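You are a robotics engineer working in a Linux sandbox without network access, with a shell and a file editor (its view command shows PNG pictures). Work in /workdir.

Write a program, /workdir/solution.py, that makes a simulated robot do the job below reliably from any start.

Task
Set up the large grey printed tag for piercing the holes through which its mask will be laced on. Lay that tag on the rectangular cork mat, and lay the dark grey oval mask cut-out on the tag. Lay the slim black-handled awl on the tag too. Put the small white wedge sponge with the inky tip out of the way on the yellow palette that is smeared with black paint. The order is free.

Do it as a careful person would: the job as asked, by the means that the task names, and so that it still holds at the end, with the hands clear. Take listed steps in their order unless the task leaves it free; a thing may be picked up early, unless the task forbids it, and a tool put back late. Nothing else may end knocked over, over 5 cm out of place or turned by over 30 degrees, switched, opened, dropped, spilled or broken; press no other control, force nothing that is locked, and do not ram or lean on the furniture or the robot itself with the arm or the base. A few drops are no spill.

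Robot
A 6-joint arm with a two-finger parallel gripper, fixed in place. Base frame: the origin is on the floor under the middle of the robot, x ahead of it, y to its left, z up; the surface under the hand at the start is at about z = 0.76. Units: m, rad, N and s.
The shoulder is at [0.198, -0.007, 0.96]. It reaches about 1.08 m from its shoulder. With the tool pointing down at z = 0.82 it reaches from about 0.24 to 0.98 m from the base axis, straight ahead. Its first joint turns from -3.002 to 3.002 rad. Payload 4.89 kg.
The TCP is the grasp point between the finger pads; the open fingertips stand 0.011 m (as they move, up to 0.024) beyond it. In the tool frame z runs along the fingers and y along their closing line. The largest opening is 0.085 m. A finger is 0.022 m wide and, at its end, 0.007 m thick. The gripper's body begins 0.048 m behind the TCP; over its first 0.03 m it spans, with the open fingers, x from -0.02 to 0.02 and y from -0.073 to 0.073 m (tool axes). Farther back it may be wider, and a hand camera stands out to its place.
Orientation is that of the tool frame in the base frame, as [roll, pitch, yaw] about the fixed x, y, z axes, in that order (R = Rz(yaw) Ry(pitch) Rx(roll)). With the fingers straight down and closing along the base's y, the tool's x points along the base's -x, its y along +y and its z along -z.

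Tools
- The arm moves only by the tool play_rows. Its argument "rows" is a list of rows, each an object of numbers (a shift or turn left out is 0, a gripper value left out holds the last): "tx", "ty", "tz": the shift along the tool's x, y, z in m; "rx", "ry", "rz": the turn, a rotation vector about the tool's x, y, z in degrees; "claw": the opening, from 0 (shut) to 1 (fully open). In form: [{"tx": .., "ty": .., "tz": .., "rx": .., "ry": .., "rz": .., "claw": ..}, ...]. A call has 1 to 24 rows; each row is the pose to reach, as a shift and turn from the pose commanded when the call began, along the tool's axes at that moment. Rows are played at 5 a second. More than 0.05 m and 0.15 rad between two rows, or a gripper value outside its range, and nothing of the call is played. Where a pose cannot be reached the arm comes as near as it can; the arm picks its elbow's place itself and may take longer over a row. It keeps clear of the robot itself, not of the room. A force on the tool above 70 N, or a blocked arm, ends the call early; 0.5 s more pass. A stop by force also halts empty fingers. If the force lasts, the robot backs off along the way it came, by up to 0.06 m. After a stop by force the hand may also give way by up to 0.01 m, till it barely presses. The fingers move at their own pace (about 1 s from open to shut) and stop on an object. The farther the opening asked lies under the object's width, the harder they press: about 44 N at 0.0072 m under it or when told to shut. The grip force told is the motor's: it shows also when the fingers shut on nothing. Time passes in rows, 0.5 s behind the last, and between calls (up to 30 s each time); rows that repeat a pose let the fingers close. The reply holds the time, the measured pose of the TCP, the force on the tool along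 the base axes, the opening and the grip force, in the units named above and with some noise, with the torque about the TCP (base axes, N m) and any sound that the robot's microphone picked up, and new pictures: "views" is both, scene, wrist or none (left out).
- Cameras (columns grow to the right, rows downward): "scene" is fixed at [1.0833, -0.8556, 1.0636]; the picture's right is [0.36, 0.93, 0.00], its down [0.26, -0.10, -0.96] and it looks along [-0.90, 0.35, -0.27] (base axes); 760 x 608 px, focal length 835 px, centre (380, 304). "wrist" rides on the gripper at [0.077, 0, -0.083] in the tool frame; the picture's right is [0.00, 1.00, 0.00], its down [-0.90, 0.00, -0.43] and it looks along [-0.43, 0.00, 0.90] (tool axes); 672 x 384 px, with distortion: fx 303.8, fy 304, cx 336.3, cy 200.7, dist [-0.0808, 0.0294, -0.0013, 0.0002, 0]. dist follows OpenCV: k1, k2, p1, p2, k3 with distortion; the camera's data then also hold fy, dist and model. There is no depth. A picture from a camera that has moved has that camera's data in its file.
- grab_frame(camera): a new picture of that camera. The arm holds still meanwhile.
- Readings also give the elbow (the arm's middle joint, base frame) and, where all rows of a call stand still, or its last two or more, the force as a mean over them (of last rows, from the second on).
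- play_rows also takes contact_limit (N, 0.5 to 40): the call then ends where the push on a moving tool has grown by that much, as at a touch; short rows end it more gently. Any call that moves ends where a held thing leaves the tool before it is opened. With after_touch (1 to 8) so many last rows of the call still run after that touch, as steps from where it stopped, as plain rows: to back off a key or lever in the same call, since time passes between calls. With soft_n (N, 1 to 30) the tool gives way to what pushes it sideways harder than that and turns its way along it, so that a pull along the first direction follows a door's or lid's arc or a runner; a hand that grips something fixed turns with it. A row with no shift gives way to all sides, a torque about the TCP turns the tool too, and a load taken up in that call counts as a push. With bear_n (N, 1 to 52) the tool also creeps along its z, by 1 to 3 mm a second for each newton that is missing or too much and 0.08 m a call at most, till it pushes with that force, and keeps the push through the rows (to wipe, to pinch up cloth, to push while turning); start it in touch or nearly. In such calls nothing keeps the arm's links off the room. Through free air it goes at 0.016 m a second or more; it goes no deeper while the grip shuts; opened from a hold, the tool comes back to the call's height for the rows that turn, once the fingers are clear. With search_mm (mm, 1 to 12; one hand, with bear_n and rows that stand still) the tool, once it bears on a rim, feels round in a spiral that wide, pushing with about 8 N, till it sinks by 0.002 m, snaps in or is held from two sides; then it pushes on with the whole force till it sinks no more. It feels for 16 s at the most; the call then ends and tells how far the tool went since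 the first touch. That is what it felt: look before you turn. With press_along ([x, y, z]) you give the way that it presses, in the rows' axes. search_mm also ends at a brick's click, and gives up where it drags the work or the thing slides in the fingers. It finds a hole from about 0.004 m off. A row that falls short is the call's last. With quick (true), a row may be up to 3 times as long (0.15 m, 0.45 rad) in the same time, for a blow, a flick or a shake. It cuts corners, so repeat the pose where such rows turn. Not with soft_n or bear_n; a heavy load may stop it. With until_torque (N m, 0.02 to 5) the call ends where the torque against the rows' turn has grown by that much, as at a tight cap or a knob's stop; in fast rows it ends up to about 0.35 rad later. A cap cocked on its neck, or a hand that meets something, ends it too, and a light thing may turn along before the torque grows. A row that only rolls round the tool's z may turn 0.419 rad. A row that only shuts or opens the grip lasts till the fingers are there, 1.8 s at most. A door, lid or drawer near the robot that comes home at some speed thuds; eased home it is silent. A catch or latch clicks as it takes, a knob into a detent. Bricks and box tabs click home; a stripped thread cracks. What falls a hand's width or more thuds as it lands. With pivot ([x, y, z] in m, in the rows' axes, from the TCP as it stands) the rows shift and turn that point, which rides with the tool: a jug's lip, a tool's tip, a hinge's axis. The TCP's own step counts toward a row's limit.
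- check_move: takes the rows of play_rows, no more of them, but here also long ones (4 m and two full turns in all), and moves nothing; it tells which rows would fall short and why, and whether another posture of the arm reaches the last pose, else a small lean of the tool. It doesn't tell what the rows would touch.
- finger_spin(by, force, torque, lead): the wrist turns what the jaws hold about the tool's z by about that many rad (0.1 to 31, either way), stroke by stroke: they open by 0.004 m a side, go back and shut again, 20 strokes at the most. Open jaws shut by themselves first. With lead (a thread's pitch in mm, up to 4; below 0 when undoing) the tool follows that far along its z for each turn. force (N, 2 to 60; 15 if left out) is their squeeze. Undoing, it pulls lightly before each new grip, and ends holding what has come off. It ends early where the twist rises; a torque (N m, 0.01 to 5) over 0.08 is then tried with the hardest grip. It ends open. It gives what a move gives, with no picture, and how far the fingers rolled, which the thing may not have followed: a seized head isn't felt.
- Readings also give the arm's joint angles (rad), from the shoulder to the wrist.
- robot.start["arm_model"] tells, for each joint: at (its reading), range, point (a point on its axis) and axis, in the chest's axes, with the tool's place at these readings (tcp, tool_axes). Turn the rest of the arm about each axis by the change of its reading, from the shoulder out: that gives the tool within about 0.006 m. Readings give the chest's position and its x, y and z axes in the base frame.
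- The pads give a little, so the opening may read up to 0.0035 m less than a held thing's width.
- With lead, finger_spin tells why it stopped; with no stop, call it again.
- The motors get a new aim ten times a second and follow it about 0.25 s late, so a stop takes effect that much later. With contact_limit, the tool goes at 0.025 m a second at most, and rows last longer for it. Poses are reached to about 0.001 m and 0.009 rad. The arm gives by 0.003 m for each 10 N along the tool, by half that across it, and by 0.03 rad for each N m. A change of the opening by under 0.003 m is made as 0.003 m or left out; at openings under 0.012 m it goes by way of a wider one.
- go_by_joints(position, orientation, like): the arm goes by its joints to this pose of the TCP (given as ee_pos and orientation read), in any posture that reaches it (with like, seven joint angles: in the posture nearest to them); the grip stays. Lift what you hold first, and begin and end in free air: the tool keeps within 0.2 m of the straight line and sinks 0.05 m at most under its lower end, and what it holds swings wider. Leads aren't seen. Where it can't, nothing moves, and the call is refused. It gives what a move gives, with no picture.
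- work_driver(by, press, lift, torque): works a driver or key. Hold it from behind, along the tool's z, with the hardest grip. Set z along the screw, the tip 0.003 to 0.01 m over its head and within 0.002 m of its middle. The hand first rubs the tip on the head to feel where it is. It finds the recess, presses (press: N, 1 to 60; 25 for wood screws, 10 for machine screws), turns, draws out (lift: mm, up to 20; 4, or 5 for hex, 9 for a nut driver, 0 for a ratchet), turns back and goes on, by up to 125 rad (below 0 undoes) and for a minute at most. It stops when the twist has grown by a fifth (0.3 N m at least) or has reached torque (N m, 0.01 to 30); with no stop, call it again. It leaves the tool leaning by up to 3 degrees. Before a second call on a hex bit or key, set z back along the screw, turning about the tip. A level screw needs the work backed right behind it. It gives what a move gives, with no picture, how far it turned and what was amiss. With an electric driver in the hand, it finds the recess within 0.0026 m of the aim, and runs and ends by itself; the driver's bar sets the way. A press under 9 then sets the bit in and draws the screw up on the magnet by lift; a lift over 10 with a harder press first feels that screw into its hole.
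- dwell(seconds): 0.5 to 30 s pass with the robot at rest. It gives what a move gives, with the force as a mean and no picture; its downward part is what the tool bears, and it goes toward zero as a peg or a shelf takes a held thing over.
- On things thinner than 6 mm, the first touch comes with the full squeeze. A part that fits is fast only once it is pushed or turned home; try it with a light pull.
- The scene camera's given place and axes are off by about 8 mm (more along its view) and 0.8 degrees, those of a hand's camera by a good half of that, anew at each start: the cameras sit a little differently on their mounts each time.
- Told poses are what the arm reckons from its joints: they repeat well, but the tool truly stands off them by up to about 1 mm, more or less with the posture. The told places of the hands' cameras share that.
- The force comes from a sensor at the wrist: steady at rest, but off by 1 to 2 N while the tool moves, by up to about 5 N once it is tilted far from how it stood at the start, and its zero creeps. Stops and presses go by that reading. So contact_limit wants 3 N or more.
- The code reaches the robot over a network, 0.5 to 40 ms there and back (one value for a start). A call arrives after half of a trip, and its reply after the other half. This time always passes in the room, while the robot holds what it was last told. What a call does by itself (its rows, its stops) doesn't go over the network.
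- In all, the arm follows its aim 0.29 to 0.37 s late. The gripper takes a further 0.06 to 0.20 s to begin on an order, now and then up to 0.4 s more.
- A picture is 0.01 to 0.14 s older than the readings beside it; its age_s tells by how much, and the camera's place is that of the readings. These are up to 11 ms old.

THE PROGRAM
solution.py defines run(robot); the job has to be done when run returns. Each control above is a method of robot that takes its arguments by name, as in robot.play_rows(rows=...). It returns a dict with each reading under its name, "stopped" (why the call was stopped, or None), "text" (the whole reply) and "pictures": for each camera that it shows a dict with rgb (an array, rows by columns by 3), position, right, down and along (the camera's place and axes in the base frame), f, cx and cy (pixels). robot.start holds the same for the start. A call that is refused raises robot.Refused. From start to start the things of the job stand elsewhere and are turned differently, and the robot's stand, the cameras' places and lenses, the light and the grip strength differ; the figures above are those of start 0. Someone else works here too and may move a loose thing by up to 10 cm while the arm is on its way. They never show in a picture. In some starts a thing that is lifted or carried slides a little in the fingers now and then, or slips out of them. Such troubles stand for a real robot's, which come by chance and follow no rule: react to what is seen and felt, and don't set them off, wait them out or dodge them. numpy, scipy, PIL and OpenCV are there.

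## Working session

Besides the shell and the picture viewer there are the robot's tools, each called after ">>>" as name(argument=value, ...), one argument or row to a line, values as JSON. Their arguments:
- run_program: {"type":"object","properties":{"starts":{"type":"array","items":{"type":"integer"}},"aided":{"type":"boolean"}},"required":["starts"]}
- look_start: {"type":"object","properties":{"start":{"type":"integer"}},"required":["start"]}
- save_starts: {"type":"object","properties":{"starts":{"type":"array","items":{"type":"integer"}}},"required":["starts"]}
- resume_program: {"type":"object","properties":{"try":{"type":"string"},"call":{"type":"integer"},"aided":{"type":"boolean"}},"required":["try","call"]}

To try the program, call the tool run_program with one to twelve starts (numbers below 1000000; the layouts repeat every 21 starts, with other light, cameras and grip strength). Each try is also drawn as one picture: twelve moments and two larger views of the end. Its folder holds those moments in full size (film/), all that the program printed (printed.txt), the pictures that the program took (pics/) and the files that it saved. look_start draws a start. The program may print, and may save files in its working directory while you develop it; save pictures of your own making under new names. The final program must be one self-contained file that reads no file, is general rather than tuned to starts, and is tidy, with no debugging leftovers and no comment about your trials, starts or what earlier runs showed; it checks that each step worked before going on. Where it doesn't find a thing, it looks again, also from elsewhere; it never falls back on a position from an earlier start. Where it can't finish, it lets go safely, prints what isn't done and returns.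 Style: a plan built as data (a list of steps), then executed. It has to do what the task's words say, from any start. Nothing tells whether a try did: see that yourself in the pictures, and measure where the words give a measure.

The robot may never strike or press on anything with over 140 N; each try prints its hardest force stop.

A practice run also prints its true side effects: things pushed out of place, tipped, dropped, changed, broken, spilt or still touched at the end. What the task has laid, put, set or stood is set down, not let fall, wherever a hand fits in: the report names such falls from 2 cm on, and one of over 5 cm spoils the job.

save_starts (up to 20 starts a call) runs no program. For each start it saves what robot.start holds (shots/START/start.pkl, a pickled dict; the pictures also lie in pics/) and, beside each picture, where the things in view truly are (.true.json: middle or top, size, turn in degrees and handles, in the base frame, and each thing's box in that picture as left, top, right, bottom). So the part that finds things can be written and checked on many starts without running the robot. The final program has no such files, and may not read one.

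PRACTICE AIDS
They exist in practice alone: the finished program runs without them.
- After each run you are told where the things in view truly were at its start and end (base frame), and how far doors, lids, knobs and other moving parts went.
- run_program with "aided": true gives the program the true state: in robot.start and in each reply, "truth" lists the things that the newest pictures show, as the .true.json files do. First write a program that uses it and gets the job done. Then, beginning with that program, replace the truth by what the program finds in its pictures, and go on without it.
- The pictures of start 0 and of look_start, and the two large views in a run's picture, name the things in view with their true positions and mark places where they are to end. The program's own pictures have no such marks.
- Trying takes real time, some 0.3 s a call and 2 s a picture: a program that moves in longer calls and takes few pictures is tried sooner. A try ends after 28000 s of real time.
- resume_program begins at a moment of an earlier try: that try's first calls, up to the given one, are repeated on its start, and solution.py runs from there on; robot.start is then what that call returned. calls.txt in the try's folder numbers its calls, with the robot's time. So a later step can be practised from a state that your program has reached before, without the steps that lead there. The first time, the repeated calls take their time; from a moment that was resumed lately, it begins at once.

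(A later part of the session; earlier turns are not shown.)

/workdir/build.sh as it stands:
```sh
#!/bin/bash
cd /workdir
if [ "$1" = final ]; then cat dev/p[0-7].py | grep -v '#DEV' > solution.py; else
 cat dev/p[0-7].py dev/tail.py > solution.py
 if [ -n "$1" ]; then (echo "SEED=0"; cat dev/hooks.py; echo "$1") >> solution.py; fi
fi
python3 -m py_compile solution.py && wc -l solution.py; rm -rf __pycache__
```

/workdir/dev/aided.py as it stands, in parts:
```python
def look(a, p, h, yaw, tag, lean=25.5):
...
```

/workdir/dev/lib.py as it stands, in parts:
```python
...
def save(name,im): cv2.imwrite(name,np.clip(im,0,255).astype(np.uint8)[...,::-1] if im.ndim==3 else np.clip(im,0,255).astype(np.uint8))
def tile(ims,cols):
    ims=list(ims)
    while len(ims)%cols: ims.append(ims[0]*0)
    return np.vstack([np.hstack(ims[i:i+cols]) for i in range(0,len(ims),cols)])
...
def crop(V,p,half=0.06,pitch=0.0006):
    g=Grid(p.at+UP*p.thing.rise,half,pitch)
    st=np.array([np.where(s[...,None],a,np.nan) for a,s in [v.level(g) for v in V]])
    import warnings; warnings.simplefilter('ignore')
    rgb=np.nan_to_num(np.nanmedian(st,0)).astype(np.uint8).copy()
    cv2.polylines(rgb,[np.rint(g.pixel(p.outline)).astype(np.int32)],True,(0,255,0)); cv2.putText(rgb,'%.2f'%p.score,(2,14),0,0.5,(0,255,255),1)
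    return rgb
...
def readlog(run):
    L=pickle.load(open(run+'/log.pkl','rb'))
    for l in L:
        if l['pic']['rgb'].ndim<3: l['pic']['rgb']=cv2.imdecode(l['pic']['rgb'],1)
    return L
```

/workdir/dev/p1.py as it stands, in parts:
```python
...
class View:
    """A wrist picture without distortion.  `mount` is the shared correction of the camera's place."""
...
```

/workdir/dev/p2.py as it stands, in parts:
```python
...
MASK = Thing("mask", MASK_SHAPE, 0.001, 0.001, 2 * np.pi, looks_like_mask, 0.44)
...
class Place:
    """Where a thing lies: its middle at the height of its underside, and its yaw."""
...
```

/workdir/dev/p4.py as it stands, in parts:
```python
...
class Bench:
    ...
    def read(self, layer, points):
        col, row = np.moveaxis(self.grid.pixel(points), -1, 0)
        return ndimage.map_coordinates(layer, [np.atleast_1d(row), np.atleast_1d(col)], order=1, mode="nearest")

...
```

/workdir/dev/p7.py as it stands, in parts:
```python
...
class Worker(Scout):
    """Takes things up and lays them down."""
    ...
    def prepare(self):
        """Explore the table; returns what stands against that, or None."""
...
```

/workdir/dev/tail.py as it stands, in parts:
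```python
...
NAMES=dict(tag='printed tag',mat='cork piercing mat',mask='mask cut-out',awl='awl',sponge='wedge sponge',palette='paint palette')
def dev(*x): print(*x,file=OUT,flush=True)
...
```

View /workdir/runs/029_start137/film.png

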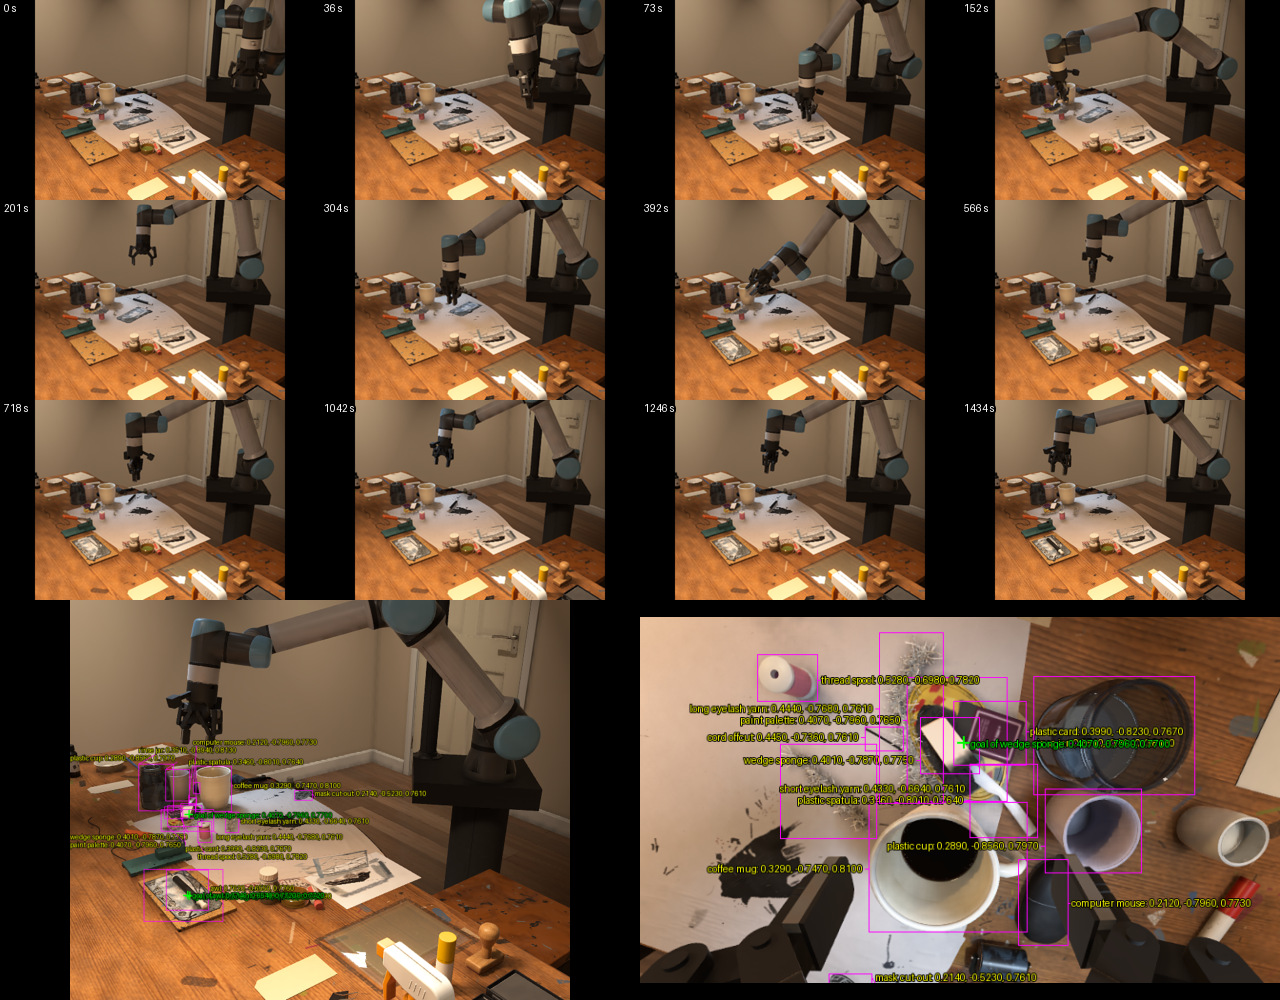

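```bash
cd /workdir; ls runs | tail -20; ls runs/026_start134 runs/029_start137; ls runs/029_start137/pics | head -5; cat dev/lib.py; cat dev/brief.py; df -h . | tail -1; sed -n 222,240p runs/026_start134/calls.txt | cut -c1-200
```

```text
019_start124
020_start130
020_start131
020_start132
020_start133
021_start132
022_start132
023_start133
024_start133
025_start134
025_start135
025_start136
025_start137
026_start134
026_start135
026_start136
026_start137
027_start137
028_start137
029_start137
runs/026_start134:
calls.txt
film.png
out.txt
printed.txt
solution.py

runs/029_start137:
calls.txt
film
film.png
log.pkl
out.txt
pics
printed.txt
solution.py
339_wrist.json
339_wrist.png
343_wrist.json
343_wrist.png
345_wrist.json
import pickle, glob, time, sys, os
for f in sorted(glob.glob('/workdir/dev/p[0-9].py')):
    if os.path.basename(f)<=os.environ.get('UPTO','p9.py'): exec(compile(open(f).read(),f,'exec'))
RUNS=sorted(glob.glob('/workdir/runs/011_*'))+['/workdir/runs/010_start20']
def load(run, cal=True):
    L=pickle.load(open(run+'/log.pkl','rb')); mount=np.zeros(6); T={}
    for l in L:
        l['view']=View(l['pic'],mount,l['opening'])
        l['T']={t['name']:t for t in (l.get('truth') or []) if not (t['name'] in ('printed tag','paint palette') and 'top' in t)}
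        if l['tag']=='survey': T.update(l['T'])
    z=0.76
    if cal:
        if not os.path.exists(run+'/cal.pkl'):
            pickle.dump(calibrate([l['view'] for l in L if l['tag']=='survey'], np.array([0.38,-0.58,0.76])),open(run+'/cal.pkl','wb'))
        mount[:]=pickle.load(open(run+'/cal.pkl','rb'))
    return L,T,z
def save(name,im): cv2.imwrite(name,np.clip(im,0,255).astype(np.uint8)[...,::-1] if im.ndim==3 else np.clip(im,0,255).astype(np.uint8))
def tile(ims,cols):
    ims=list(ims)
    while len(ims)%cols: ims.append(ims[0]*0)
    return np.vstack([np.hstack(ims[i:i+cols]) for i in range(0,len(ims),cols)])
NAMES=dict(tag='printed tag',mat='cork piercing mat',mask='mask cut-out',awl='awl',sponge='wedge sponge',palette='paint palette')
def tpose(T,k):
    t=T.get(NAMES[k])
    if t is None: return None
    c=np.array(t.get('centre',t.get('top')),float)
    if k=='sponge':
        K=np.array(t['corners']); y=bearing(K[0]-K[3]+K[1]-K[2])
    else: y=np.radians(t['yaw']+(90 if k in('tag','mask') else 0))
    return c,y
def patch(v,c,y,hx,hy,res):
    u,w=np.meshgrid(np.arange(-hx,hx,res),np.arange(hy,-hy,-res))
    r,s=v.sample(c+u[...,None]*heading(y)+w[...,None]*heading(y+np.pi/2)); r[~s]*=0.5
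    r[len(r)//2,::8]=(0,255,0); r[::8,r.shape[1]//2]=(0,255,0)
    return r
EXCL=None
TH=dict(tag=TAG,mat=MAT,mask=MASK,awl=AWL,sponge=SPONGE,palette=PALETTE)
def tplace(T,k):
    p=tpose(T,k)
    if p is None: return None
    c,y=p; t=T[NAMES[k]]
    z=t['foot_top_z'][0] if 'foot_top_z' in t else (0.76 if k=='mat' else t['top_z']-0.019)
    return Place(TH[k],at_height(c,z),y+(np.radians(-45) if k=='palette' else 0))
def both(k,V,centre,reach,t):
    global EXCL
    EXCL=None; p=find(TH[k],V,at_height(centre,t.at[2]),reach); EXCL=t.at; q=find(TH[k],V,at_height(centre,t.at[2]),reach); EXCL=None
    return p,q
def crop(V,p,half=0.06,pitch=0.0006):
    g=Grid(p.at+UP*p.thing.rise,half,pitch)
    st=np.array([np.where(s[...,None],a,np.nan) for a,s in [v.level(g) for v in V]])
    import warnings; warnings.simplefilter('ignore')
    rgb=np.nan_to_num(np.nanmedian(st,0)).astype(np.uint8).copy()
    cv2.polylines(rgb,[np.rint(g.pixel(p.outline)).astype(np.int32)],True,(0,255,0)); cv2.putText(rgb,'%.2f'%p.score,(2,14),0,0.5,(0,255,255),1)
    return rgb
RUNS2=sorted(glob.glob('/workdir/runs/014_*'))
def dev(*a): print(*a)
def devplace(label,p): print(' ',label,p.thing.name,'%.2f'%p.score,np.round(p.at,4),'%.0f'%np.degrees(wrap(p.yaw)))
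def devshot(*a): pass
class FakeRobot:
    def __init__(s,n): s.start=pickle.load(open(f'/workdir/shots/{n%21}/start.pkl','rb'))
def offline(run,redo=False):
    """Worker with the bench of a run"""
    run=glob.glob('/workdir/runs/'+run+'*')[0]
    L=readlog(run); w=Worker(FakeRobot(int(run.split('start')[1])))
    w.mount[:]=L[-1]['mount']
    for l in L: l['view']=View(l['pic'],w.mount,l['opening'])
    V=[l['view'] for l in L if l['tag']=='survey']
    w.centre[2]=float(open(run+'/out.txt').readline().split()[1])
    f=run+'/bench.pkl'
    if redo or not os.path.exists(f):
        w.bench=Bench(V,w.centre)
        for thing in (MAT, PALETTE, TAG, MASK, AWL, SPONGE):
            place = w.bench.search(thing, V); devplace('survey',place)
            if place.score >= thing.least_score: w.bench.take_out(place); w.bench.places[thing] = place
        b=w.bench; d=dict(b.__dict__); d['places']={t.name:(p.at,p.yaw,p.score) for t,p in b.places.items()}; d['grid']=b.grid.__dict__
        pickle.dump(d,open(f,'wb'))
    d=pickle.load(open(f,'rb')); b=w.bench=Bench.__new__(Bench); b.__dict__.update(d); b.grid=Grid(**d['grid'])
    b.places={TH[k]:Place(TH[k],*v) for k,v in d['places'].items()}
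    return w,L,V
def benchpic(w,V,name='/tmp/b.png',extra=None):
    b=w.bench; g=Grid(b.grid.centre,b.grid.half,0.001)
    st=np.array([np.where(s[...,None],a,np.nan) for a,s in [v.level(g) for v in V]],np.float16)
    import warnings; warnings.simplefilter('ignore')
    rgb=np.nan_to_num(np.nanmedian(st,0)).astype(np.uint8).copy()
    for p in b.clutter:
        c=cv2.applyColorMap(np.uint8([[min((p[2]-b.table)/0.15,1)*255]]),cv2.COLORMAP_JET)[0,0][::-1]
        cv2.circle(rgb,tuple(np.rint(g.pixel(p)).astype(int).tolist()),1,c.tolist(),-1)
    for p in b.places.values(): cv2.polylines(rgb,[np.rint(g.pixel(p.outline)).astype(np.int32)],True,(0,255,0))
    if extra is not None:
        for p in extra: cv2.circle(rgb,tuple(np.rint(g.pixel(p)).astype(int).tolist()),1,(255,0,255),-1)
    save(name,rgb)
def scatter(title,*sets,size=420,equal=True):
    P=np.vstack([s for s,_ in sets]); lo,hi=P.min(0),P.max(0); sp=(hi-lo)*1.05
    if equal: sp[:]=sp.max()
    im=np.full((size,size,3),255,np.uint8)
    for S,col in sets:
        for p in S: u=(p-lo)/sp*(size-20)+10; cv2.circle(im,(int(u[0]),size-int(u[1])),1+(col[0]>0),col,-1)
    cv2.putText(im,'%s x%.2f..%.2f y%.2f..%.2f'%(title,lo[0],lo[0]+sp[0],lo[1],lo[1]+sp[1]),(4,14),0,0.45,(0,0,0),1)
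    return im

def readlog(run):
    L=pickle.load(open(run+'/log.pkl','rb'))
    for l in L:
        if l['pic']['rgb'].ndim<3: l['pic']['rgb']=cv2.imdecode(l['pic']['rgb'],1)
    return L
import sys,glob,re
for d in sorted(glob.glob('/workdir/runs/'+sys.argv[1]+'*')):
    L=open(d+'/out.txt').read().replace('np.float64','').split('\n')
    print('###',d[14:],L[0][:12])
    print('  confirm',' '.join('%s:%s'%(l.split()[1][:3],l.split()[2]) for l in L if l.startswith('confirm')))
    print('  plans',' | '.join(re.sub(r' cost [-0-9.]+| grip|plan |room ','',l) for l in L if l.startswith('plan')))
    print('  F',' '.join(l.split()[-1] for l in L if l.startswith(('took sponge','over sponge'))),'travel',' '.join('%s/%s'%(l.split()[-5],l.split()[-1]) for l in L if l.startswith('travel')),'over',' '.join(l.split()[-1] for l in L if l.startswith('overhang')))
    low={}
    for l in L:
        m=re.match(r'  (spot|survey) (\w+) ([0-9.]+)',l)
        if m: low.setdefault(m[2],[]).append(float(m[3]))
    print('  min',{k:min(v) for k,v in low.items()})
    n={}
    for l in L:
        m=re.match(r' +\[moved call \d+\] ([a-z -]+) \[',l)
        if m: n[m[1]]=n.get(m[1],0)+1
        if 'TROUBLE' in l or 'Error' in l: print('  ',l[:140])
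    print('  moved',n)
/dev/vda        252G  2.5G   79G   3% /
222 578.6 s play_rows
223 578.7 s grab_frame
224 584.1 s play_rows
225 584.1 s grab_frame
226 585.5 s play_rows
227 588.6 s play_rows
228 591.3 s play_rows
229 592.6 s play_rows
230 595.0 s play_rows
231 596.7 s play_rows
232 598.6 s play_rows
233 603.8 s play_rows
234 603.8 s grab_frame
235 610.5 s play_rows
236 610.6 s grab_frame
237 615.3 s play_rows
238 615.3 s grab_frame
239 620.1 s play_rows
240 620.1 s grab_frame
```

```bash
cd /workdir; cat >> dev/hooks.py <<'EOF'

def only_look():
    global _run
    def _run(robot):
        w=Worker(robot); w.prepare()
        t=TRUTH[NAMES['mask']]; c=np.array(t['centre']); dev('truth',t)
        p=Place(MASK,c,0); v=w.look(p,[]); w.look(p,[v])
EOF
./build.sh "RESUME=134; only_look()"; grep -n "TEST\|moved call.*mask" runs/026_start13[4567]/out.txt | cut -c1-170
```

```text
1687 solution.py
runs/026_start134/out.txt:8:TEST shove [-0.028  0.054  0.   ] -33
runs/026_start134/out.txt:82:TEST drop at 0.46
runs/026_start134/out.txt:85:     [moved call 136] mask cut-out [ 0.495 -0.665  0.804] -> [ 0.592 -0.588  0.761] -164.0 0
runs/026_start134/out.txt:99:     [moved call 152] mask cut-out [ 0.592 -0.588  0.761] -> [ 0.53  -0.512  0.761] -163.0 0
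runs/026_start134/out.txt:112:     [moved call 167] mask cut-out [ 0.53  -0.512  0.761] -> [ 0.463 -0.432  0.761] -164.0 0
runs/026_start134/out.txt:125:     [moved call 182] mask cut-out [ 0.463 -0.432  0.761] -> [ 0.426 -0.384  0.761] -164.0 0
runs/026_start134/out.txt:137:     [moved call 195] mask cut-out [ 0.426 -0.384  0.761] -> [ 0.415 -0.35   0.761] -164.0 0
runs/026_start134/out.txt:151:     [moved call 210] mask cut-out [ 0.415 -0.35   0.761] -> [ 0.402 -0.311  0.761] -164.0 0
runs/026_start134/out.txt:171:     [moved call 234] mask cut-out [ 0.402 -0.311  0.761] -> [ 0.495 -0.352  0.761] -36.0 180
runs/026_start135/out.txt:8:TEST shove [-0.036  0.084  0.   ] -39
runs/026_start135/out.txt:82:TEST drop at 0.40
runs/026_start135/out.txt:85:     [moved call 132] mask cut-out [ 0.53  -0.629  0.804] -> [ 0.612 -0.571  0.761] -105.0 0
runs/026_start135/out.txt:100:     [moved call 150] mask cut-out [ 0.612 -0.571  0.761] -> [ 0.56  -0.484  0.761] -104.0 0
runs/026_start135/out.txt:113:     [moved call 165] mask cut-out [ 0.56  -0.484  0.761] -> [ 0.501 -0.387  0.761] -103.0 0
runs/026_start135/out.txt:123:     [moved call 176] mask cut-out [ 0.501 -0.387  0.761] -> [ 0.47  -0.337  0.761] -104.0 0
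runs/026_start135/out.txt:134:     [moved call 189] mask cut-out [ 0.47  -0.337  0.761] -> [ 0.387 -0.316  0.761] -104.0 0
runs/026_start135/out.txt:146:     [moved call 202] mask cut-out [ 0.387 -0.316  0.761] -> [ 0.391 -0.301  0.761] -104.0 0
runs/026_start135/out.txt:155:     [moved call 210] mask cut-out [ 0.391 -0.301  0.761] -> [ 0.784 -0.594  0.812] -44.0 42
runs/026_start135/out.txt:159:     [moved call 217] mask cut-out [ 0.784 -0.594  0.812] -> [ 0.787 -0.592  0.77 ] -38.0 0
runs/026_start136/out.txt:8:TEST shove [-0.032  0.05   0.   ] 20
runs/026_start136/out.txt:113:TEST drop at 0.22
runs/026_start136/out.txt:116:     [moved call 167] mask cut-out [ 0.46  -0.629  0.804] -> [ 0.492 -0.59   0.761] -118.0 0
runs/026_start136/out.txt:131:     [moved call 185] mask cut-out [ 0.492 -0.59   0.761] -> [ 0.437 -0.504  0.761] -119.0 0
runs/026_start136/out.txt:142:     [moved call 198] mask cut-out [ 0.437 -0.504  0.761] -> [ 0.388 -0.425  0.761] -119.0 0
runs/026_start136/out.txt:154:     [moved call 211] mask cut-out [ 0.388 -0.425  0.761] -> [ 0.355 -0.37   0.761] -118.0 0
runs/026_start136/out.txt:165:     [moved call 224] mask cut-out [ 0.355 -0.37   0.761] -> [ 0.321 -0.317  0.761] -117.0 0
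runs/026_start136/out.txt:180:     [moved call 241] mask cut-out [ 0.321 -0.317  0.761] -> [ 0.31  -0.311  0.761] -117.0 0
runs/026_start136/out.txt:191:     [moved call 255] mask cut-out [ 0.31  -0.311  0.761] -> [ 0.359 -0.315  0.761] -125.0 0
runs/026_start136/out.txt:204:     [moved call 270] mask cut-out [ 0.359 -0.315  0.761] -> [ 0.381 -0.348  0.794] -135.0 90
runs/026_start137/out.txt:8:TEST shove [-0.099 -0.017  0.   ] 42
runs/026_start137/out.txt:98:TEST drop at 0.54
runs/026_start137/out.txt:101:     [moved call 155] mask cut-out [ 0.53  -0.7    0.804] -> [ 0.641 -0.636  0.761] -106.0 0
runs/026_start137/out.txt:115:     [moved call 171] mask cut-out [ 0.641 -0.636  0.761] -> [ 0.55  -0.613  0.761] -104.0 0
runs/026_start137/out.txt:130:     [moved call 187] mask cut-out [ 0.55  -0.613  0.761] -> [ 0.483 -0.596  0.761] -103.0 0
runs/026_start137/out.txt:143:     [moved call 202] mask cut-out [ 0.483 -0.596  0.761] -> [ 0.403 -0.58   0.761] -102.0 0
runs/026_start137/out.txt:156:     [moved call 218] mask cut-out [ 0.403 -0.58   0.761] -> [ 0.317 -0.566  0.761] -102.0 0
runs/026_start137/out.txt:169:     [moved call 233] mask cut-out [ 0.317 -0.566  0.761] -> [ 0.207 -0.543  0.761] -101.0 0
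runs/026_start137/out.txt:210:     [moved call 287] mask cut-out [ 0.207 -0.543  0.761] -> [ 0.212 -0.527  0.761] -101.0 0
runs/026_start137/out.txt:220:     [moved call 298] mask cut-out [ 0.212 -0.527  0.761] -> [ 0.214 -0.523  0.761] -101.0 0
```

>>> resume_program(
  try="026_start134",
  call=234,
  aided=true,
)

```text
start 134: the program ran to its end; ended at 720 s after 46 calls; force stops 0; side effects: none; picture: runs/030_start134/film.png
truly, at the start (base frame, m): printed tag middle [0.491, -0.517, 0.761], turned -137.0 degrees; cork piercing mat top [0.736, -0.615, 0.768], turned -135.0 degrees; mask cut-out middle [0.495, -0.665, 0.804], turned -135.0 degrees; awl middle [0.257, -0.443, 0.767], turned 60.0 degrees; wedge sponge middle [0.301, -0.588, 0.767]; paint palette middle [0.371, -0.761, 0.765], turned -135.0 degrees; ink roller middle [0.112, -0.647, 0.77], turned -135.0 degrees; rubber roller middle [0.144, -0.679, 0.777], turned to -0.0 degrees (shut 0.0, open 360.0); computer mouse middle [0.177, -0.76, 0.773], turned -135.0 degrees; coffee mug middle [0.293, -0.712, 0.81], turned -127.0 degrees; marker pen middle [0.041, -0.903, 0.769], turned 35.0 degrees; plastic cup middle [0.253, -0.821, 0.797], turned -135.0 degrees; plastic spatula middle [0.309, -0.765, 0.764], turned -135.0 degrees; marker pen cap middle [0.07, -0.943, 0.769], turned 35.0 degrees; cup of creamer middle [0.17, -0.933, 0.788], turned -135.0 degrees
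truly, at the end (base frame, m): printed tag middle [0.738, -0.619, 0.769], turned -43.0 degrees; cork piercing mat top [0.736, -0.616, 0.768], turned -135.0 degrees; mask cut-out middle [0.495, -0.352, 0.761], turned -36.0 degrees; awl middle [0.257, -0.443, 0.767], turned 60.0 degrees; wedge sponge middle [0.374, -0.752, 0.775]; paint palette middle [0.371, -0.761, 0.765], turned -135.0 degrees; leaf stencil middle [0.59, -0.366, 0.761], its own corners [[0.6, -0.233, 0.761], [0.484, -0.285, 0.76], [0.58, -0.499, 0.76], [0.697, -0.447, 0.761]], 100% lying open; painted sheet middle [0.608, -0.284, 0.76], its own corners [[0.588, -0.165, 0.76], [0.489, -0.264, 0.76], [0.629, -0.404, 0.761], [0.728, -0.305, 0.76]], 100% lying open; elastic offcut middle [0.678, -0.367, 0.761]; brick stencil middle [0.668, -0.444, 0.76], its own corners [[0.668, -0.37, 0.76], [0.617, -0.391, 0.76], [0.669, -0.519, 0.76], [0.72, -0.498, 0.76]], 100% lying open; lid middle [0.718, -0.454, 0.818], turned 15.0 degrees; small glue bottle middle [0.709, -0.368, 0.768], turned -66.0 degrees; shallow paint pot middle [0.716, -0.405, 0.768], turned -135.0 degrees; medium jar middle [0.718, -0.454, 0.79], turned 15.0 degrees; short eyelash yarn middle [0.398, -0.628, 0.761]; thread spool middle [0.493, -0.662, 0.782], turned -135.0 degrees
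truly, parts that move: rubber roller turns from 0 (shut) to 360 (open) degrees: -0 at the start, -0 to -0 on the way, -0 at the end; punch pin slides from 0 (shut) to 6 (open) mm: -0 at the start, -0 to -0 on the way, -0 at the end; punch lever turns from 0 (shut) to 24 (open) degrees: -0 at the start, -0 to -0 on the way, -0 at the end; binder clip handle turns from 0 (shut) to 32 (open) degrees: -0 at the start, -0 to -0 on the way, -0 at the end
```

```bash
cd /workdir; cat runs/030_start134/out.txt | cut -c1-250; cat > /tmp/a.py <<'EOF'
exec(open('/workdir/dev/lib.py').read())
ims=[]
for run,c in (('030_start134',[0.495,-0.352,0.761]),('029_start137',[0.214,-0.523,0.761])):
    L=readlog('/workdir/runs/'+run); m=L[-1]['mount']
    V=[View(l['pic'],m,l['opening']) for l in L]
    p=Place(MASK,np.array(c),0)
    ims.append(crop(V[:18],p,0.08,0.0005))
    if run<'030': ims.append(crop(V[:18],Place(MASK,np.array([0.177,-0.712,0.76]),0),0.08,0.0005))
    else: ims.append(crop(V[-2:-1],p,0.08,0.0005))
save('/tmp/a.png',tile(ims,4))
EOF
python3 /tmp/a.py
```

```text
table 0.7600 [-0.0003  0.001  -0.0114  0.0023  0.0036 -0.005 ]
  survey mat 0.92 [ 0.7356 -0.6153  0.76  ] 45 err 1mm
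  survey palette 0.36 [ 0.3732 -0.7593  0.76  ] 0 err 3mm
  survey tag 0.77 [ 0.7368 -0.6185  0.768 ] 47 err 1mm
  survey mask 0.46 [ 0.1477 -0.6702  0.775 ] -121 err 471mm
  survey awl 0.86 [ 0.2516 -0.4505  0.76  ] 60 err 9mm
  survey sponge 0.56 [ 0.3807 -0.7526  0.769 ] -177 err 7mm
truth {'name': 'mask cut-out', 'centre': [0.495, -0.352, 0.761], 'size': [0.051, 0.076, 0.001], 'yaw': -36.0, 'tilt': 180, 'foot_top_z': [0.76, 0.762]}
  pic 18
  pic 19
```

View /tmp/a.png

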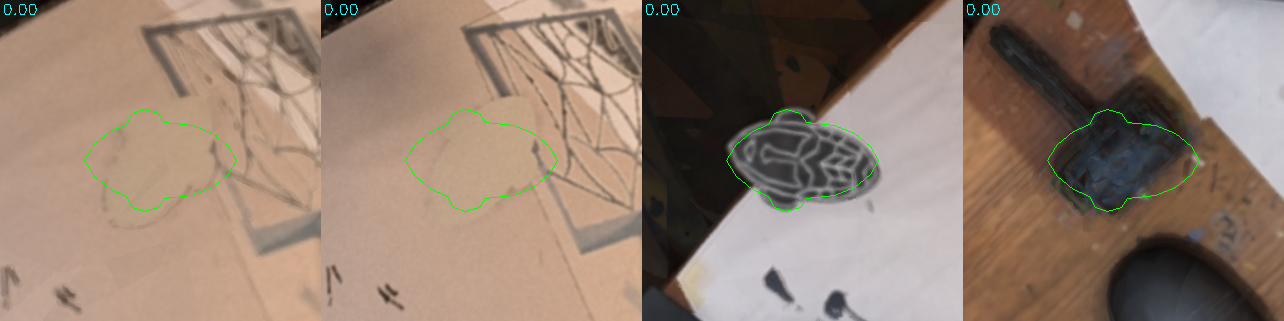

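```bash
cd /workdir; ./build.sh
```

```text
1629 solution.py
```

>>> run_program(
  starts=[138,139,140,141,142,143,144,145],
  aided=true,
)

```text
start 138: the program ran to its end; ended at 390 s after 144 calls; force stops 0; side effects: none; picture: runs/031_start138/film.png
truly, at the start (base frame, m): printed tag middle [0.42, -0.517, 0.761], turned -137.0 degrees; cork piercing mat top [0.665, -0.615, 0.768], turned -135.0 degrees; mask cut-out middle [0.424, -0.665, 0.804], turned -135.0 degrees; awl middle [0.272, -0.498, 0.767], turned 114.0 degrees; wedge sponge middle [0.23, -0.588, 0.767]; paint palette middle [0.3, -0.761, 0.765], turned -135.0 degrees; painted sheet middle [0.537, -0.284, 0.76], its own corners [[0.517, -0.165, 0.76], [0.418, -0.264, 0.76], [0.558, -0.404, 0.761], [0.657, -0.305, 0.76]], 100% lying open; leaf stencil middle [0.52, -0.366, 0.761], its own corners [[0.53, -0.233, 0.761], [0.413, -0.285, 0.761], [0.509, -0.499, 0.76], [0.626, -0.447, 0.761]], 100% lying open; small glue bottle middle [0.639, -0.368, 0.768], turned -66.0 degrees; brick stencil middle [0.598, -0.444, 0.76], its own corners [[0.597, -0.37, 0.76], [0.546, -0.391, 0.76], [0.598, -0.519, 0.76], [0.649, -0.498, 0.76]], 100% lying open; shallow paint pot middle [0.645, -0.405, 0.768], turned -135.0 degrees; lid middle [0.648, -0.454, 0.818], turned 15.0 degrees; medium jar middle [0.648, -0.454, 0.79], turned 15.0 degrees; gel plate middle [0.735, -0.212, 0.766], turned -135.0 degrees
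truly, at the end (base frame, m): printed tag middle [0.667, -0.622, 0.769], turned -46.0 degrees; cork piercing mat top [0.665, -0.616, 0.768], turned -135.0 degrees; mask cut-out middle [0.677, -0.631, 0.77], turned 149.0 degrees; awl middle [0.656, -0.592, 0.776], turned 44.0 degrees; wedge sponge middle [0.304, -0.752, 0.775]; paint palette middle [0.3, -0.761, 0.765], turned -135.0 degrees; coffee mug middle [0.223, -0.712, 0.81], turned -127.0 degrees; plastic spatula middle [0.238, -0.765, 0.764], turned -135.0 degrees; plastic cup middle [0.183, -0.821, 0.797], turned -135.0 degrees; plastic card middle [0.292, -0.788, 0.767], turned -135.0 degrees; rinse jar middle [0.245, -0.859, 0.813], turned -135.0 degrees; long eyelash yarn middle [0.338, -0.733, 0.761]; cord offcut middle [0.339, -0.701, 0.761]; short eyelash yarn middle [0.327, -0.628, 0.761]; computer mouse middle [0.106, -0.76, 0.773], turned -135.0 degrees; thread spool middle [0.421, -0.662, 0.782], turned -135.0 degrees
truly, parts that move: rubber roller turns from 0 (shut) to 360 (open) degrees: -0 at the start, -0 to -0 on the way, -0 at the end; punch pin slides from 0 (shut) to 6 (open) mm: -0 at the start, -0 to -0 on the way, -0 at the end; punch lever turns from 0 (shut) to 24 (open) degrees: -0 at the start, -0 to -0 on the way, -0 at the end; binder clip handle turns from 0 (shut) to 32 (open) degrees: -0 at the start, -0 to -0 on the way, -0 at the end

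start 139: the program ran to its end; ended at 394 s after 148 calls; force stops 0; side effects: none; picture: runs/031_start139/film.png
truly, at the start (base frame, m): printed tag middle [0.491, -0.517, 0.761], turned -137.0 degrees; cork piercing mat top [0.736, -0.615, 0.768], turned -135.0 degrees; mask cut-out middle [0.495, -0.665, 0.804], turned -135.0 degrees; awl middle [0.258, -0.486, 0.767], turned -44.0 degrees; wedge sponge middle [0.301, -0.588, 0.767]; paint palette middle [0.371, -0.761, 0.765], turned -135.0 degrees; ink roller middle [0.112, -0.647, 0.77], turned -135.0 degrees; rubber roller middle [0.144, -0.679, 0.777], turned to -0.0 degrees (shut 0.0, open 360.0); computer mouse middle [0.177, -0.76, 0.773], turned -135.0 degrees; coffee mug middle [0.293, -0.712, 0.81], turned -127.0 degrees; marker pen middle [0.041, -0.903, 0.769], turned 35.0 degrees
truly, at the end (base frame, m): printed tag middle [0.739, -0.618, 0.769], turned -45.0 degrees; cork piercing mat top [0.736, -0.616, 0.768], turned -135.0 degrees; mask cut-out middle [0.752, -0.622, 0.77], turned -59.0 degrees; awl middle [0.723, -0.589, 0.776], turned 45.0 degrees; wedge sponge middle [0.37, -0.743, 0.776]; paint palette middle [0.371, -0.761, 0.765], turned -135.0 degrees; coffee mug middle [0.293, -0.712, 0.81], turned -127.0 degrees; plastic spatula middle [0.309, -0.765, 0.764], turned -135.0 degrees; plastic cup middle [0.253, -0.821, 0.797], turned -135.0 degrees; plastic card middle [0.363, -0.788, 0.767], turned -135.0 degrees; rinse jar middle [0.316, -0.859, 0.813], turned -135.0 degrees; long eyelash yarn middle [0.408, -0.733, 0.761]; cord offcut middle [0.41, -0.701, 0.761]; short eyelash yarn middle [0.398, -0.628, 0.761]; computer mouse middle [0.177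, -0.76, 0.773], turned -135.0 degrees; thread spool middle [0.493, -0.662, 0.782], turned -135.0 degrees
truly, parts that move: rubber roller turns from 0 (shut) to 360 (open) degrees: -0 at the start, -0 to -0 on the way, -0 at the end; punch lever turns from 0 (shut) to 24 (open) degrees: -0 at the start, -0 to -0 on the way, -0 at the end

start 140: the program ran to its end; ended at 425 s after 154 calls; force stops 0; side effects: none; picture: runs/031_start140/film.png
truly, at the start (base frame, m): printed tag middle [0.42, -0.517, 0.761], turned -137.0 degrees; cork piercing mat top [0.665, -0.615, 0.768], turned -135.0 degrees; mask cut-out middle [0.424, -0.665, 0.804], turned -135.0 degrees; awl middle [0.18, -0.483, 0.767], turned -108.0 degrees; wedge sponge middle [0.23, -0.588, 0.767]; paint palette middle [0.3, -0.761, 0.765], turned -135.0 degrees; painted sheet middle [0.537, -0.284, 0.76], its own corners [[0.517, -0.165, 0.76], [0.418, -0.264, 0.76], [0.558, -0.404, 0.761], [0.657, -0.305, 0.76]], 100% lying open; gel plate middle [0.735, -0.212, 0.766], turned -135.0 degrees; rubber stamp middle [0.778, -0.071, 0.799], turned -45.0 degrees; glue stick cap middle [0.849, -0.141, 0.84], turned -135.0 degrees; small glue bottle middle [0.639, -0.368, 0.768], turned -66.0 degrees; elastic offcut middle [0.607, -0.367, 0.761]; leaf stencil middle [0.52, -0.366, 0.761], its own corners [[0.53, -0.233, 0.761], [0.413, -0.285, 0.761], [0.509, -0.499, 0.76], [0.626, -0.447, 0.761]], 100% lying open; glue stick middle [0.849, -0.141, 0.803], turned -135.0 degrees; shallow paint pot middle [0.645, -0.405, 0.768], turned -135.0 degrees; lid middle [0.648, -0.454, 0.818], turned 15.0 degrees
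truly, at the end (base frame, m): printed tag middle [0.667, -0.622, 0.769], turned -45.0 degrees; cork piercing mat top [0.665, -0.615, 0.768], turned -135.0 degrees; mask cut-out middle [0.674, -0.638, 0.77], turned 149.0 degrees; awl middle [0.64, -0.609, 0.776], turned -135.0 degrees; wedge sponge middle [0.294, -0.751, 0.775]; paint palette middle [0.3, -0.761, 0.765], turned -135.0 degrees; coffee mug middle [0.223, -0.712, 0.81], turned -127.0 degrees; plastic spatula middle [0.238, -0.765, 0.764], turned -135.0 degrees; plastic cup middle [0.183, -0.821, 0.797], turned -135.0 degrees; rinse jar middle [0.245, -0.859, 0.813], turned -135.0 degrees; plastic card middle [0.292, -0.788, 0.767], turned -135.0 degrees; long eyelash yarn middle [0.338, -0.733, 0.761]; cord offcut middle [0.339, -0.701, 0.761]; short eyelash yarn middle [0.327, -0.628, 0.761]; computer mouse middle [0.106, -0.76, 0.773], turned -135.0 degrees; thread spool middle [0.422, -0.663, 0.782], turned -135.0 degrees
truly, parts that move: rubber roller turns from 0 (shut) to 360 (open) degrees: -0 at the start, -0 to -0 on the way, -0 at the end; punch pin slides from 0 (shut) to 6 (open) mm: -0 at the start, -0 to -0 on the way, -0 at the end; punch lever turns from 0 (shut) to 24 (open) degrees: -0 at the start, -0 to -0 on the way, -0 at the end; binder clip handle turns from 0 (shut) to 32 (open) degrees: -0 at the start, -0 to -0 on the way, -0 at the end

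start 141: the program ran to its end; ended at 432 s after 158 calls; force stops 0; side effects: none; picture: runs/031_start141/film.png
truly, at the start (base frame, m): printed tag middle [0.491, -0.588, 0.761], turned -137.0 degrees; cork piercing mat top [0.736, -0.686, 0.768], turned -135.0 degrees; mask cut-out middle [0.495, -0.735, 0.804], turned -135.0 degrees; awl middle [0.19, -0.608, 0.767], turned -157.0 degrees; wedge sponge middle [0.301, -0.659, 0.767]; paint palette middle [0.371, -0.832, 0.765], turned -135.0 degrees; ink roller middle [0.112, -0.718, 0.77], turned -135.0 degrees; rubber roller middle [0.144, -0.75, 0.777], turned to -0.0 degrees (shut 0.0, open 360.0); coffee mug middle [0.293, -0.783, 0.81], turned -127.0 degrees; computer mouse middle [0.177, -0.831, 0.773], turned -135.0 degrees; short eyelash yarn middle [0.398, -0.699, 0.761]; plastic spatula middle [0.309, -0.836, 0.764], turned -135.0 degrees
truly, at the end (base frame, m): printed tag middle [0.737, -0.69, 0.769], turned -44.0 degrees; cork piercing mat top [0.736, -0.686, 0.768], turned -135.0 degrees; mask cut-out middle [0.745, -0.706, 0.77], turned 166.0 degrees; awl middle [0.709, -0.676, 0.776], turned -134.0 degrees; wedge sponge middle [0.375, -0.818, 0.775]; paint palette middle [0.371, -0.832, 0.765], turned -135.0 degrees; coffee mug middle [0.293, -0.783, 0.81], turned -127.0 degrees; plastic spatula middle [0.309, -0.836, 0.764], turned -135.0 degrees; plastic cup middle [0.253, -0.892, 0.797], turned -135.0 degrees; plastic card middle [0.363, -0.858, 0.767], turned -135.0 degrees; rinse jar middle [0.316, -0.93, 0.813], turned -135.0 degrees; long eyelash yarn middle [0.408, -0.803, 0.761]; cord offcut middle [0.41, -0.772, 0.761]; short eyelash yarn middle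 [0.398, -0.699, 0.761]; computer mouse middle [0.177, -0.831, 0.773], turned -135.0 degrees; thread spool middle [0.493, -0.733, 0.782], turned -135.0 degrees
truly, parts that move: rubber roller turns from 0 (shut) to 360 (open) degrees: -0 at the start, -0 to -0 on the way, -0 at the end; punch lever turns from 0 (shut) to 24 (open) degrees: -0 at the start, -0 to -0 on the way, -0 at the end; punch pin slides from 0 (shut) to 6 (open) mm: -0 at the start, -0 to -0 on the way, -0 at the end; binder clip handle turns from 0 (shut) to 32 (open) degrees: -0 at the start, -0 to -0 on the way, -0 at the end

start 142: the program ran to its end; ended at 410 s after 149 calls; force stops 0; side effects: none; picture: runs/031_start142/film.png
truly, at the start (base frame, m): printed tag middle [0.49, -0.446, 0.761], turned -137.0 degrees; cork piercing mat top [0.735, -0.544, 0.768], turned -135.0 degrees; mask cut-out middle [0.495, -0.594, 0.804], turned -135.0 degrees; awl middle [0.207, -0.419, 0.767], turned -146.0 degrees; wedge sponge middle [0.301, -0.517, 0.767]; paint palette middle [0.371, -0.69, 0.765], turned -135.0 degrees; rubber roller middle [0.144, -0.608, 0.777], turned to -0.0 degrees (shut 0.0, open 360.0); ink roller middle [0.112, -0.576, 0.77], turned -135.0 degrees; coffee mug middle [0.293, -0.641, 0.81], turned -127.0 degrees; computer mouse middle [0.176, -0.69, 0.773], turned -135.0 degrees; plastic cup middle [0.253, -0.75, 0.797], turned -135.0 degrees; plastic spatula middle [0.309, -0.695, 0.764], turned -135.0 degrees; short eyelash yarn middle [0.398, -0.558, 0.761]; cord offcut middle [0.41, -0.63, 0.761]; rinse jar middle [0.315, -0.788, 0.813], turned -135.0 degrees; plastic card middle [0.363, -0.717, 0.767], turned -135.0 degrees
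truly, at the end (base frame, m): printed tag middle [0.737, -0.553, 0.769], turned -47.0 degrees; cork piercing mat top [0.737, -0.545, 0.768], turned -135.0 degrees; mask cut-out middle [0.751, -0.557, 0.77], turned -62.0 degrees; awl middle [0.707, -0.537, 0.776], turned -137.0 degrees; wedge sponge middle [0.373, -0.68, 0.775]; paint palette middle [0.371, -0.69, 0.765], turned -135.0 degrees; coffee mug middle [0.293, -0.641, 0.81], turned -127.0 degrees; plastic spatula middle [0.309, -0.695, 0.764], turned -135.0 degrees; plastic cup middle [0.253, -0.75, 0.797], turned -135.0 degrees; rinse jar middle [0.315, -0.788, 0.813], turned -135.0 degrees; plastic card middle [0.363, -0.717, 0.767], turned -135.0 degrees; long eyelash yarn middle [0.408, -0.662, 0.761]; cord offcut middle [0.41, -0.63, 0.761]; short eyelash yarn middle [0.398, -0.558, 0.761]; computer mouse middle [0.176, -0.69, 0.773], turned -135.0 degrees; thread spool middle [0.492, -0.591, 0.782], turned -135.0 degrees
truly, parts that move: rubber roller turns from 0 (shut) to 360 (open) degrees: -0 at the start, -0 to -0 on the way, -0 at the end; punch pin slides from 0 (shut) to 6 (open) mm: -0 at the start, -0 to -0 on the way, -0 at the end; punch lever turns from 0 (shut) to 24 (open) degrees: -0 at the start, -0 to -0 on the way, -0 at the end; binder clip handle turns from 0 (shut) to 32 (open) degrees: -0 at the start, -0 to -0 on the way, -0 at the end

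start 143: the program ran to its end; ended at 391 s after 149 calls; force stops 0; side effects: none; picture: runs/031_start143/film.png
truly, at the start (base frame, m): printed tag middle [0.42, -0.517, 0.761], turned -137.0 degrees; cork piercing mat top [0.665, -0.615, 0.768], turned -135.0 degrees; mask cut-out middle [0.424, -0.665, 0.804], turned -135.0 degrees; awl middle [0.205, -0.512, 0.767], turned 134.0 degrees; wedge sponge middle [0.23, -0.588, 0.767]; paint palette middle [0.3, -0.761, 0.765], turned -135.0 degrees; painted sheet middle [0.537, -0.284, 0.76], its own corners [[0.517, -0.165, 0.76], [0.418, -0.264, 0.76], [0.558, -0.404, 0.761], [0.657, -0.305, 0.76]], 100% lying open; gel plate middle [0.735, -0.212, 0.766], turned -135.0 degrees; leaf stencil middle [0.52, -0.366, 0.761], its own corners [[0.53, -0.233, 0.761], [0.413, -0.285, 0.761], [0.509, -0.499, 0.76], [0.626, -0.447, 0.761]], 100% lying open; elastic offcut middle [0.607, -0.367, 0.761]; small glue bottle middle [0.639, -0.368, 0.768], turned -66.0 degrees; rubber stamp middle [0.778, -0.071, 0.799], turned -45.0 degrees; glue stick cap middle [0.849, -0.141, 0.84], turned -135.0 degrees; shallow paint pot middle [0.645, -0.405, 0.768], turned -135.0 degrees; lid middle [0.648, -0.454, 0.818], turned 15.0 degrees; glue stick middle [0.849, -0.141, 0.803], turned -135.0 degrees
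truly, at the end (base frame, m): printed tag middle [0.667, -0.618, 0.769], turned -45.0 degrees; cork piercing mat top [0.665, -0.616, 0.768], turned -135.0 degrees; mask cut-out middle [0.675, -0.633, 0.77], turned 151.0 degrees; awl middle [0.654, -0.591, 0.776], turned 46.0 degrees; wedge sponge middle [0.294, -0.752, 0.775]; paint palette middle [0.3, -0.761, 0.765], turned -135.0 degrees; coffee mug middle [0.223, -0.712, 0.81], turned -127.0 degrees; plastic spatula middle [0.238, -0.765, 0.764], turned -135.0 degrees; plastic cup middle [0.183, -0.821, 0.797], turned -135.0 degrees; rinse jar middle [0.245, -0.859, 0.813], turned -135.0 degrees; plastic card middle [0.292, -0.788, 0.767], turned -135.0 degrees; long eyelash yarn middle [0.338, -0.733, 0.761]; cord offcut middle [0.339, -0.701, 0.761]; short eyelash yarn middle [0.327, -0.628, 0.761]; computer mouse middle [0.106, -0.76, 0.773], turned -135.0 degrees; thread spool middle [0.422, -0.662, 0.782], turned -135.0 degrees
truly, parts that move: rubber roller turns from 0 (shut) to 360 (open) degrees: -0 at the start, -0 to -0 on the way, -0 at the end; punch pin slides from 0 (shut) to 6 (open) mm: -0 at the start, -0 to -0 on the way, -0 at the end; punch lever turns from 0 (shut) to 24 (open) degrees: -0 at the start, -0 to -0 on the way, -0 at the end; binder clip handle turns from 0 (shut) to 32 (open) degrees: -0 at the start, -0 to -0 on the way, -0 at the end

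start 144: the program ran to its end; ended at 412 s after 156 calls; force stops 0; side effects: none; picture: runs/031_start144/film.png
truly, at the start (base frame, m): printed tag middle [0.455, -0.482, 0.761], turned -137.0 degrees; cork piercing mat top [0.7, -0.58, 0.768], turned -135.0 degrees; mask cut-out middle [0.46, -0.629, 0.804], turned -135.0 degrees; awl middle [0.192, -0.471, 0.767], turned 87.0 degrees; wedge sponge middle [0.265, -0.553, 0.767]; paint palette middle [0.336, -0.725, 0.765], turned -135.0 degrees; ink roller middle [0.077, -0.611, 0.77], turned -135.0 degrees; rubber roller middle [0.109, -0.643, 0.777], turned to -0.0 degrees (shut 0.0, open 360.0); coffee mug middle [0.258, -0.677, 0.81], turned -127.0 degrees; computer mouse middle [0.141, -0.725, 0.773], turned -135.0 degrees; plastic cup middle [0.218, -0.786, 0.797], turned -135.0 degrees; plastic spatula middle [0.274, -0.73, 0.764], turned -135.0 degrees; marker pen middle [0.006, -0.867, 0.769], turned 35.0 degrees; rinse jar middle [0.28, -0.823, 0.813], turned -135.0 degrees; short eyelash yarn middle [0.362, -0.593, 0.761]; plastic card middle [0.328, -0.752, 0.767], turned -135.0 degrees
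truly, at the end (base frame, m): printed tag middle [0.701, -0.583, 0.769], turned -45.0 degrees; cork piercing mat top [0.7, -0.581, 0.768], turned -135.0 degrees; mask cut-out middle [0.715, -0.587, 0.77], turned -61.0 degrees; awl middle [0.687, -0.555, 0.776], turned 46.0 degrees; wedge sponge middle [0.338, -0.717, 0.775]; paint palette middle [0.336, -0.725, 0.765], turned -135.0 degrees; coffee mug middle [0.258, -0.677, 0.81], turned -127.0 degrees; plastic spatula middle [0.274, -0.73, 0.764], turned -135.0 degrees; plastic cup middle [0.218, -0.786, 0.797], turned -135.0 degrees; rinse jar middle [0.28, -0.823, 0.813], turned -135.0 degrees; plastic card middle [0.328, -0.752, 0.767], turned -135.0 degrees; long eyelash yarn middle [0.373, -0.697, 0.761]; cord offcut middle [0.374, -0.666, 0.761]; short eyelash yarn middle [0.362, -0.593, 0.761]; computer mouse middle [0.141, -0.725, 0.773], turned -135.0 degrees; thread spool middle [0.457, -0.627, 0.782], turned -135.0 degrees
truly, parts that move: rubber roller turns from 0 (shut) to 360 (open) degrees: -0 at the start, -0 to -0 on the way, -0 at the end; punch lever turns from 0 (shut) to 24 (open) degrees: -0 at the start, -0 to -0 on the way, -0 at the end; binder clip handle turns from 0 (shut) to 32 (open) degrees: -0 at the start, -0 to -0 on the way, -0 at the end

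start 145: the program ran to its end; ended at 441 s after 165 calls; force stops 0; side effects: none; picture: runs/031_start145/film.png
truly, at the start (base frame, m): printed tag middle [0.42, -0.517, 0.761], turned -137.0 degrees; cork piercing mat top [0.665, -0.615, 0.768], turned -135.0 degrees; mask cut-out middle [0.424, -0.665, 0.804], turned -135.0 degrees; awl middle [0.226, -0.472, 0.767], turned 124.0 degrees; wedge sponge middle [0.23, -0.588, 0.767]; paint palette middle [0.3, -0.761, 0.765], turned -135.0 degrees; marker pen middle [-0.03, -0.903, 0.769], turned 35.0 degrees; ink roller middle [0.041, -0.647, 0.77], turned -135.0 degrees; rubber roller middle [0.073, -0.679, 0.777], turned to -0.0 degrees (shut 0.0, open 360.0); marker pen cap middle [-0.001, -0.943, 0.769], turned 35.0 degrees; computer mouse middle [0.106, -0.76, 0.773], turned -135.0 degrees; cup of creamer middle [0.099, -0.933, 0.788], turned -135.0 degrees; plastic cup middle [0.183, -0.821, 0.797], turned -135.0 degrees; paint rag middle [-0.187, -1.05, 0.761], its own corners [[-0.197, -0.939, 0.761], [-0.292, -1.078, 0.764], [-0.177, -1.162, 0.764], [-0.078, -1.026, 0.761]], 100% lying open; coffee mug middle [0.223, -0.712, 0.81], turned -127.0 degrees; art brush middle [-0.072, -1.088, 0.765], turned -135.0 degrees
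truly, at the end (base frame, m): printed tag middle [0.666, -0.624, 0.769], turned -48.0 degrees; cork piercing mat top [0.667, -0.615, 0.768], turned -135.0 degrees; mask cut-out middle [0.682, -0.628, 0.77], turned -63.0 degrees; awl middle [0.653, -0.595, 0.776], turned 43.0 degrees; wedge sponge middle [0.296, -0.751, 0.775]; paint palette middle [0.3, -0.761, 0.765], turned -135.0 degrees; coffee mug middle [0.223, -0.712, 0.81], turned -127.0 degrees; plastic spatula middle [0.239, -0.765, 0.764], turned -135.0 degrees; plastic cup middle [0.183, -0.821, 0.797], turned -135.0 degrees; rinse jar middle [0.245, -0.859, 0.813], turned -135.0 degrees; plastic card middle [0.292, -0.787, 0.767], turned -135.0 degrees; long eyelash yarn middle [0.338, -0.733, 0.761]; cord offcut middle [0.339, -0.701, 0.761]; short eyelash yarn middle [0.327, -0.628, 0.761]; computer mouse middle [0.106, -0.76, 0.773], turned -135.0 degrees; thread spool middle [0.423, -0.663, 0.782], turned -135.0 degrees
truly, parts that move: rubber roller turns from 0 (shut) to 360 (open) degrees: -0 at the start, -0 to -0 on the way, -0 at the end; punch lever turns from 0 (shut) to 24 (open) degrees: -0 at the start, -0 to -0 on the way, -0 at the end; punch pin slides from 0 (shut) to 6 (open) mm: -0 at the start, -0 to -0 on the way, -0 at the end; binder clip handle turns from 0 (shut) to 32 (open) degrees: -0 at the start, -0 to -0 on the way, -0 at the end
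```

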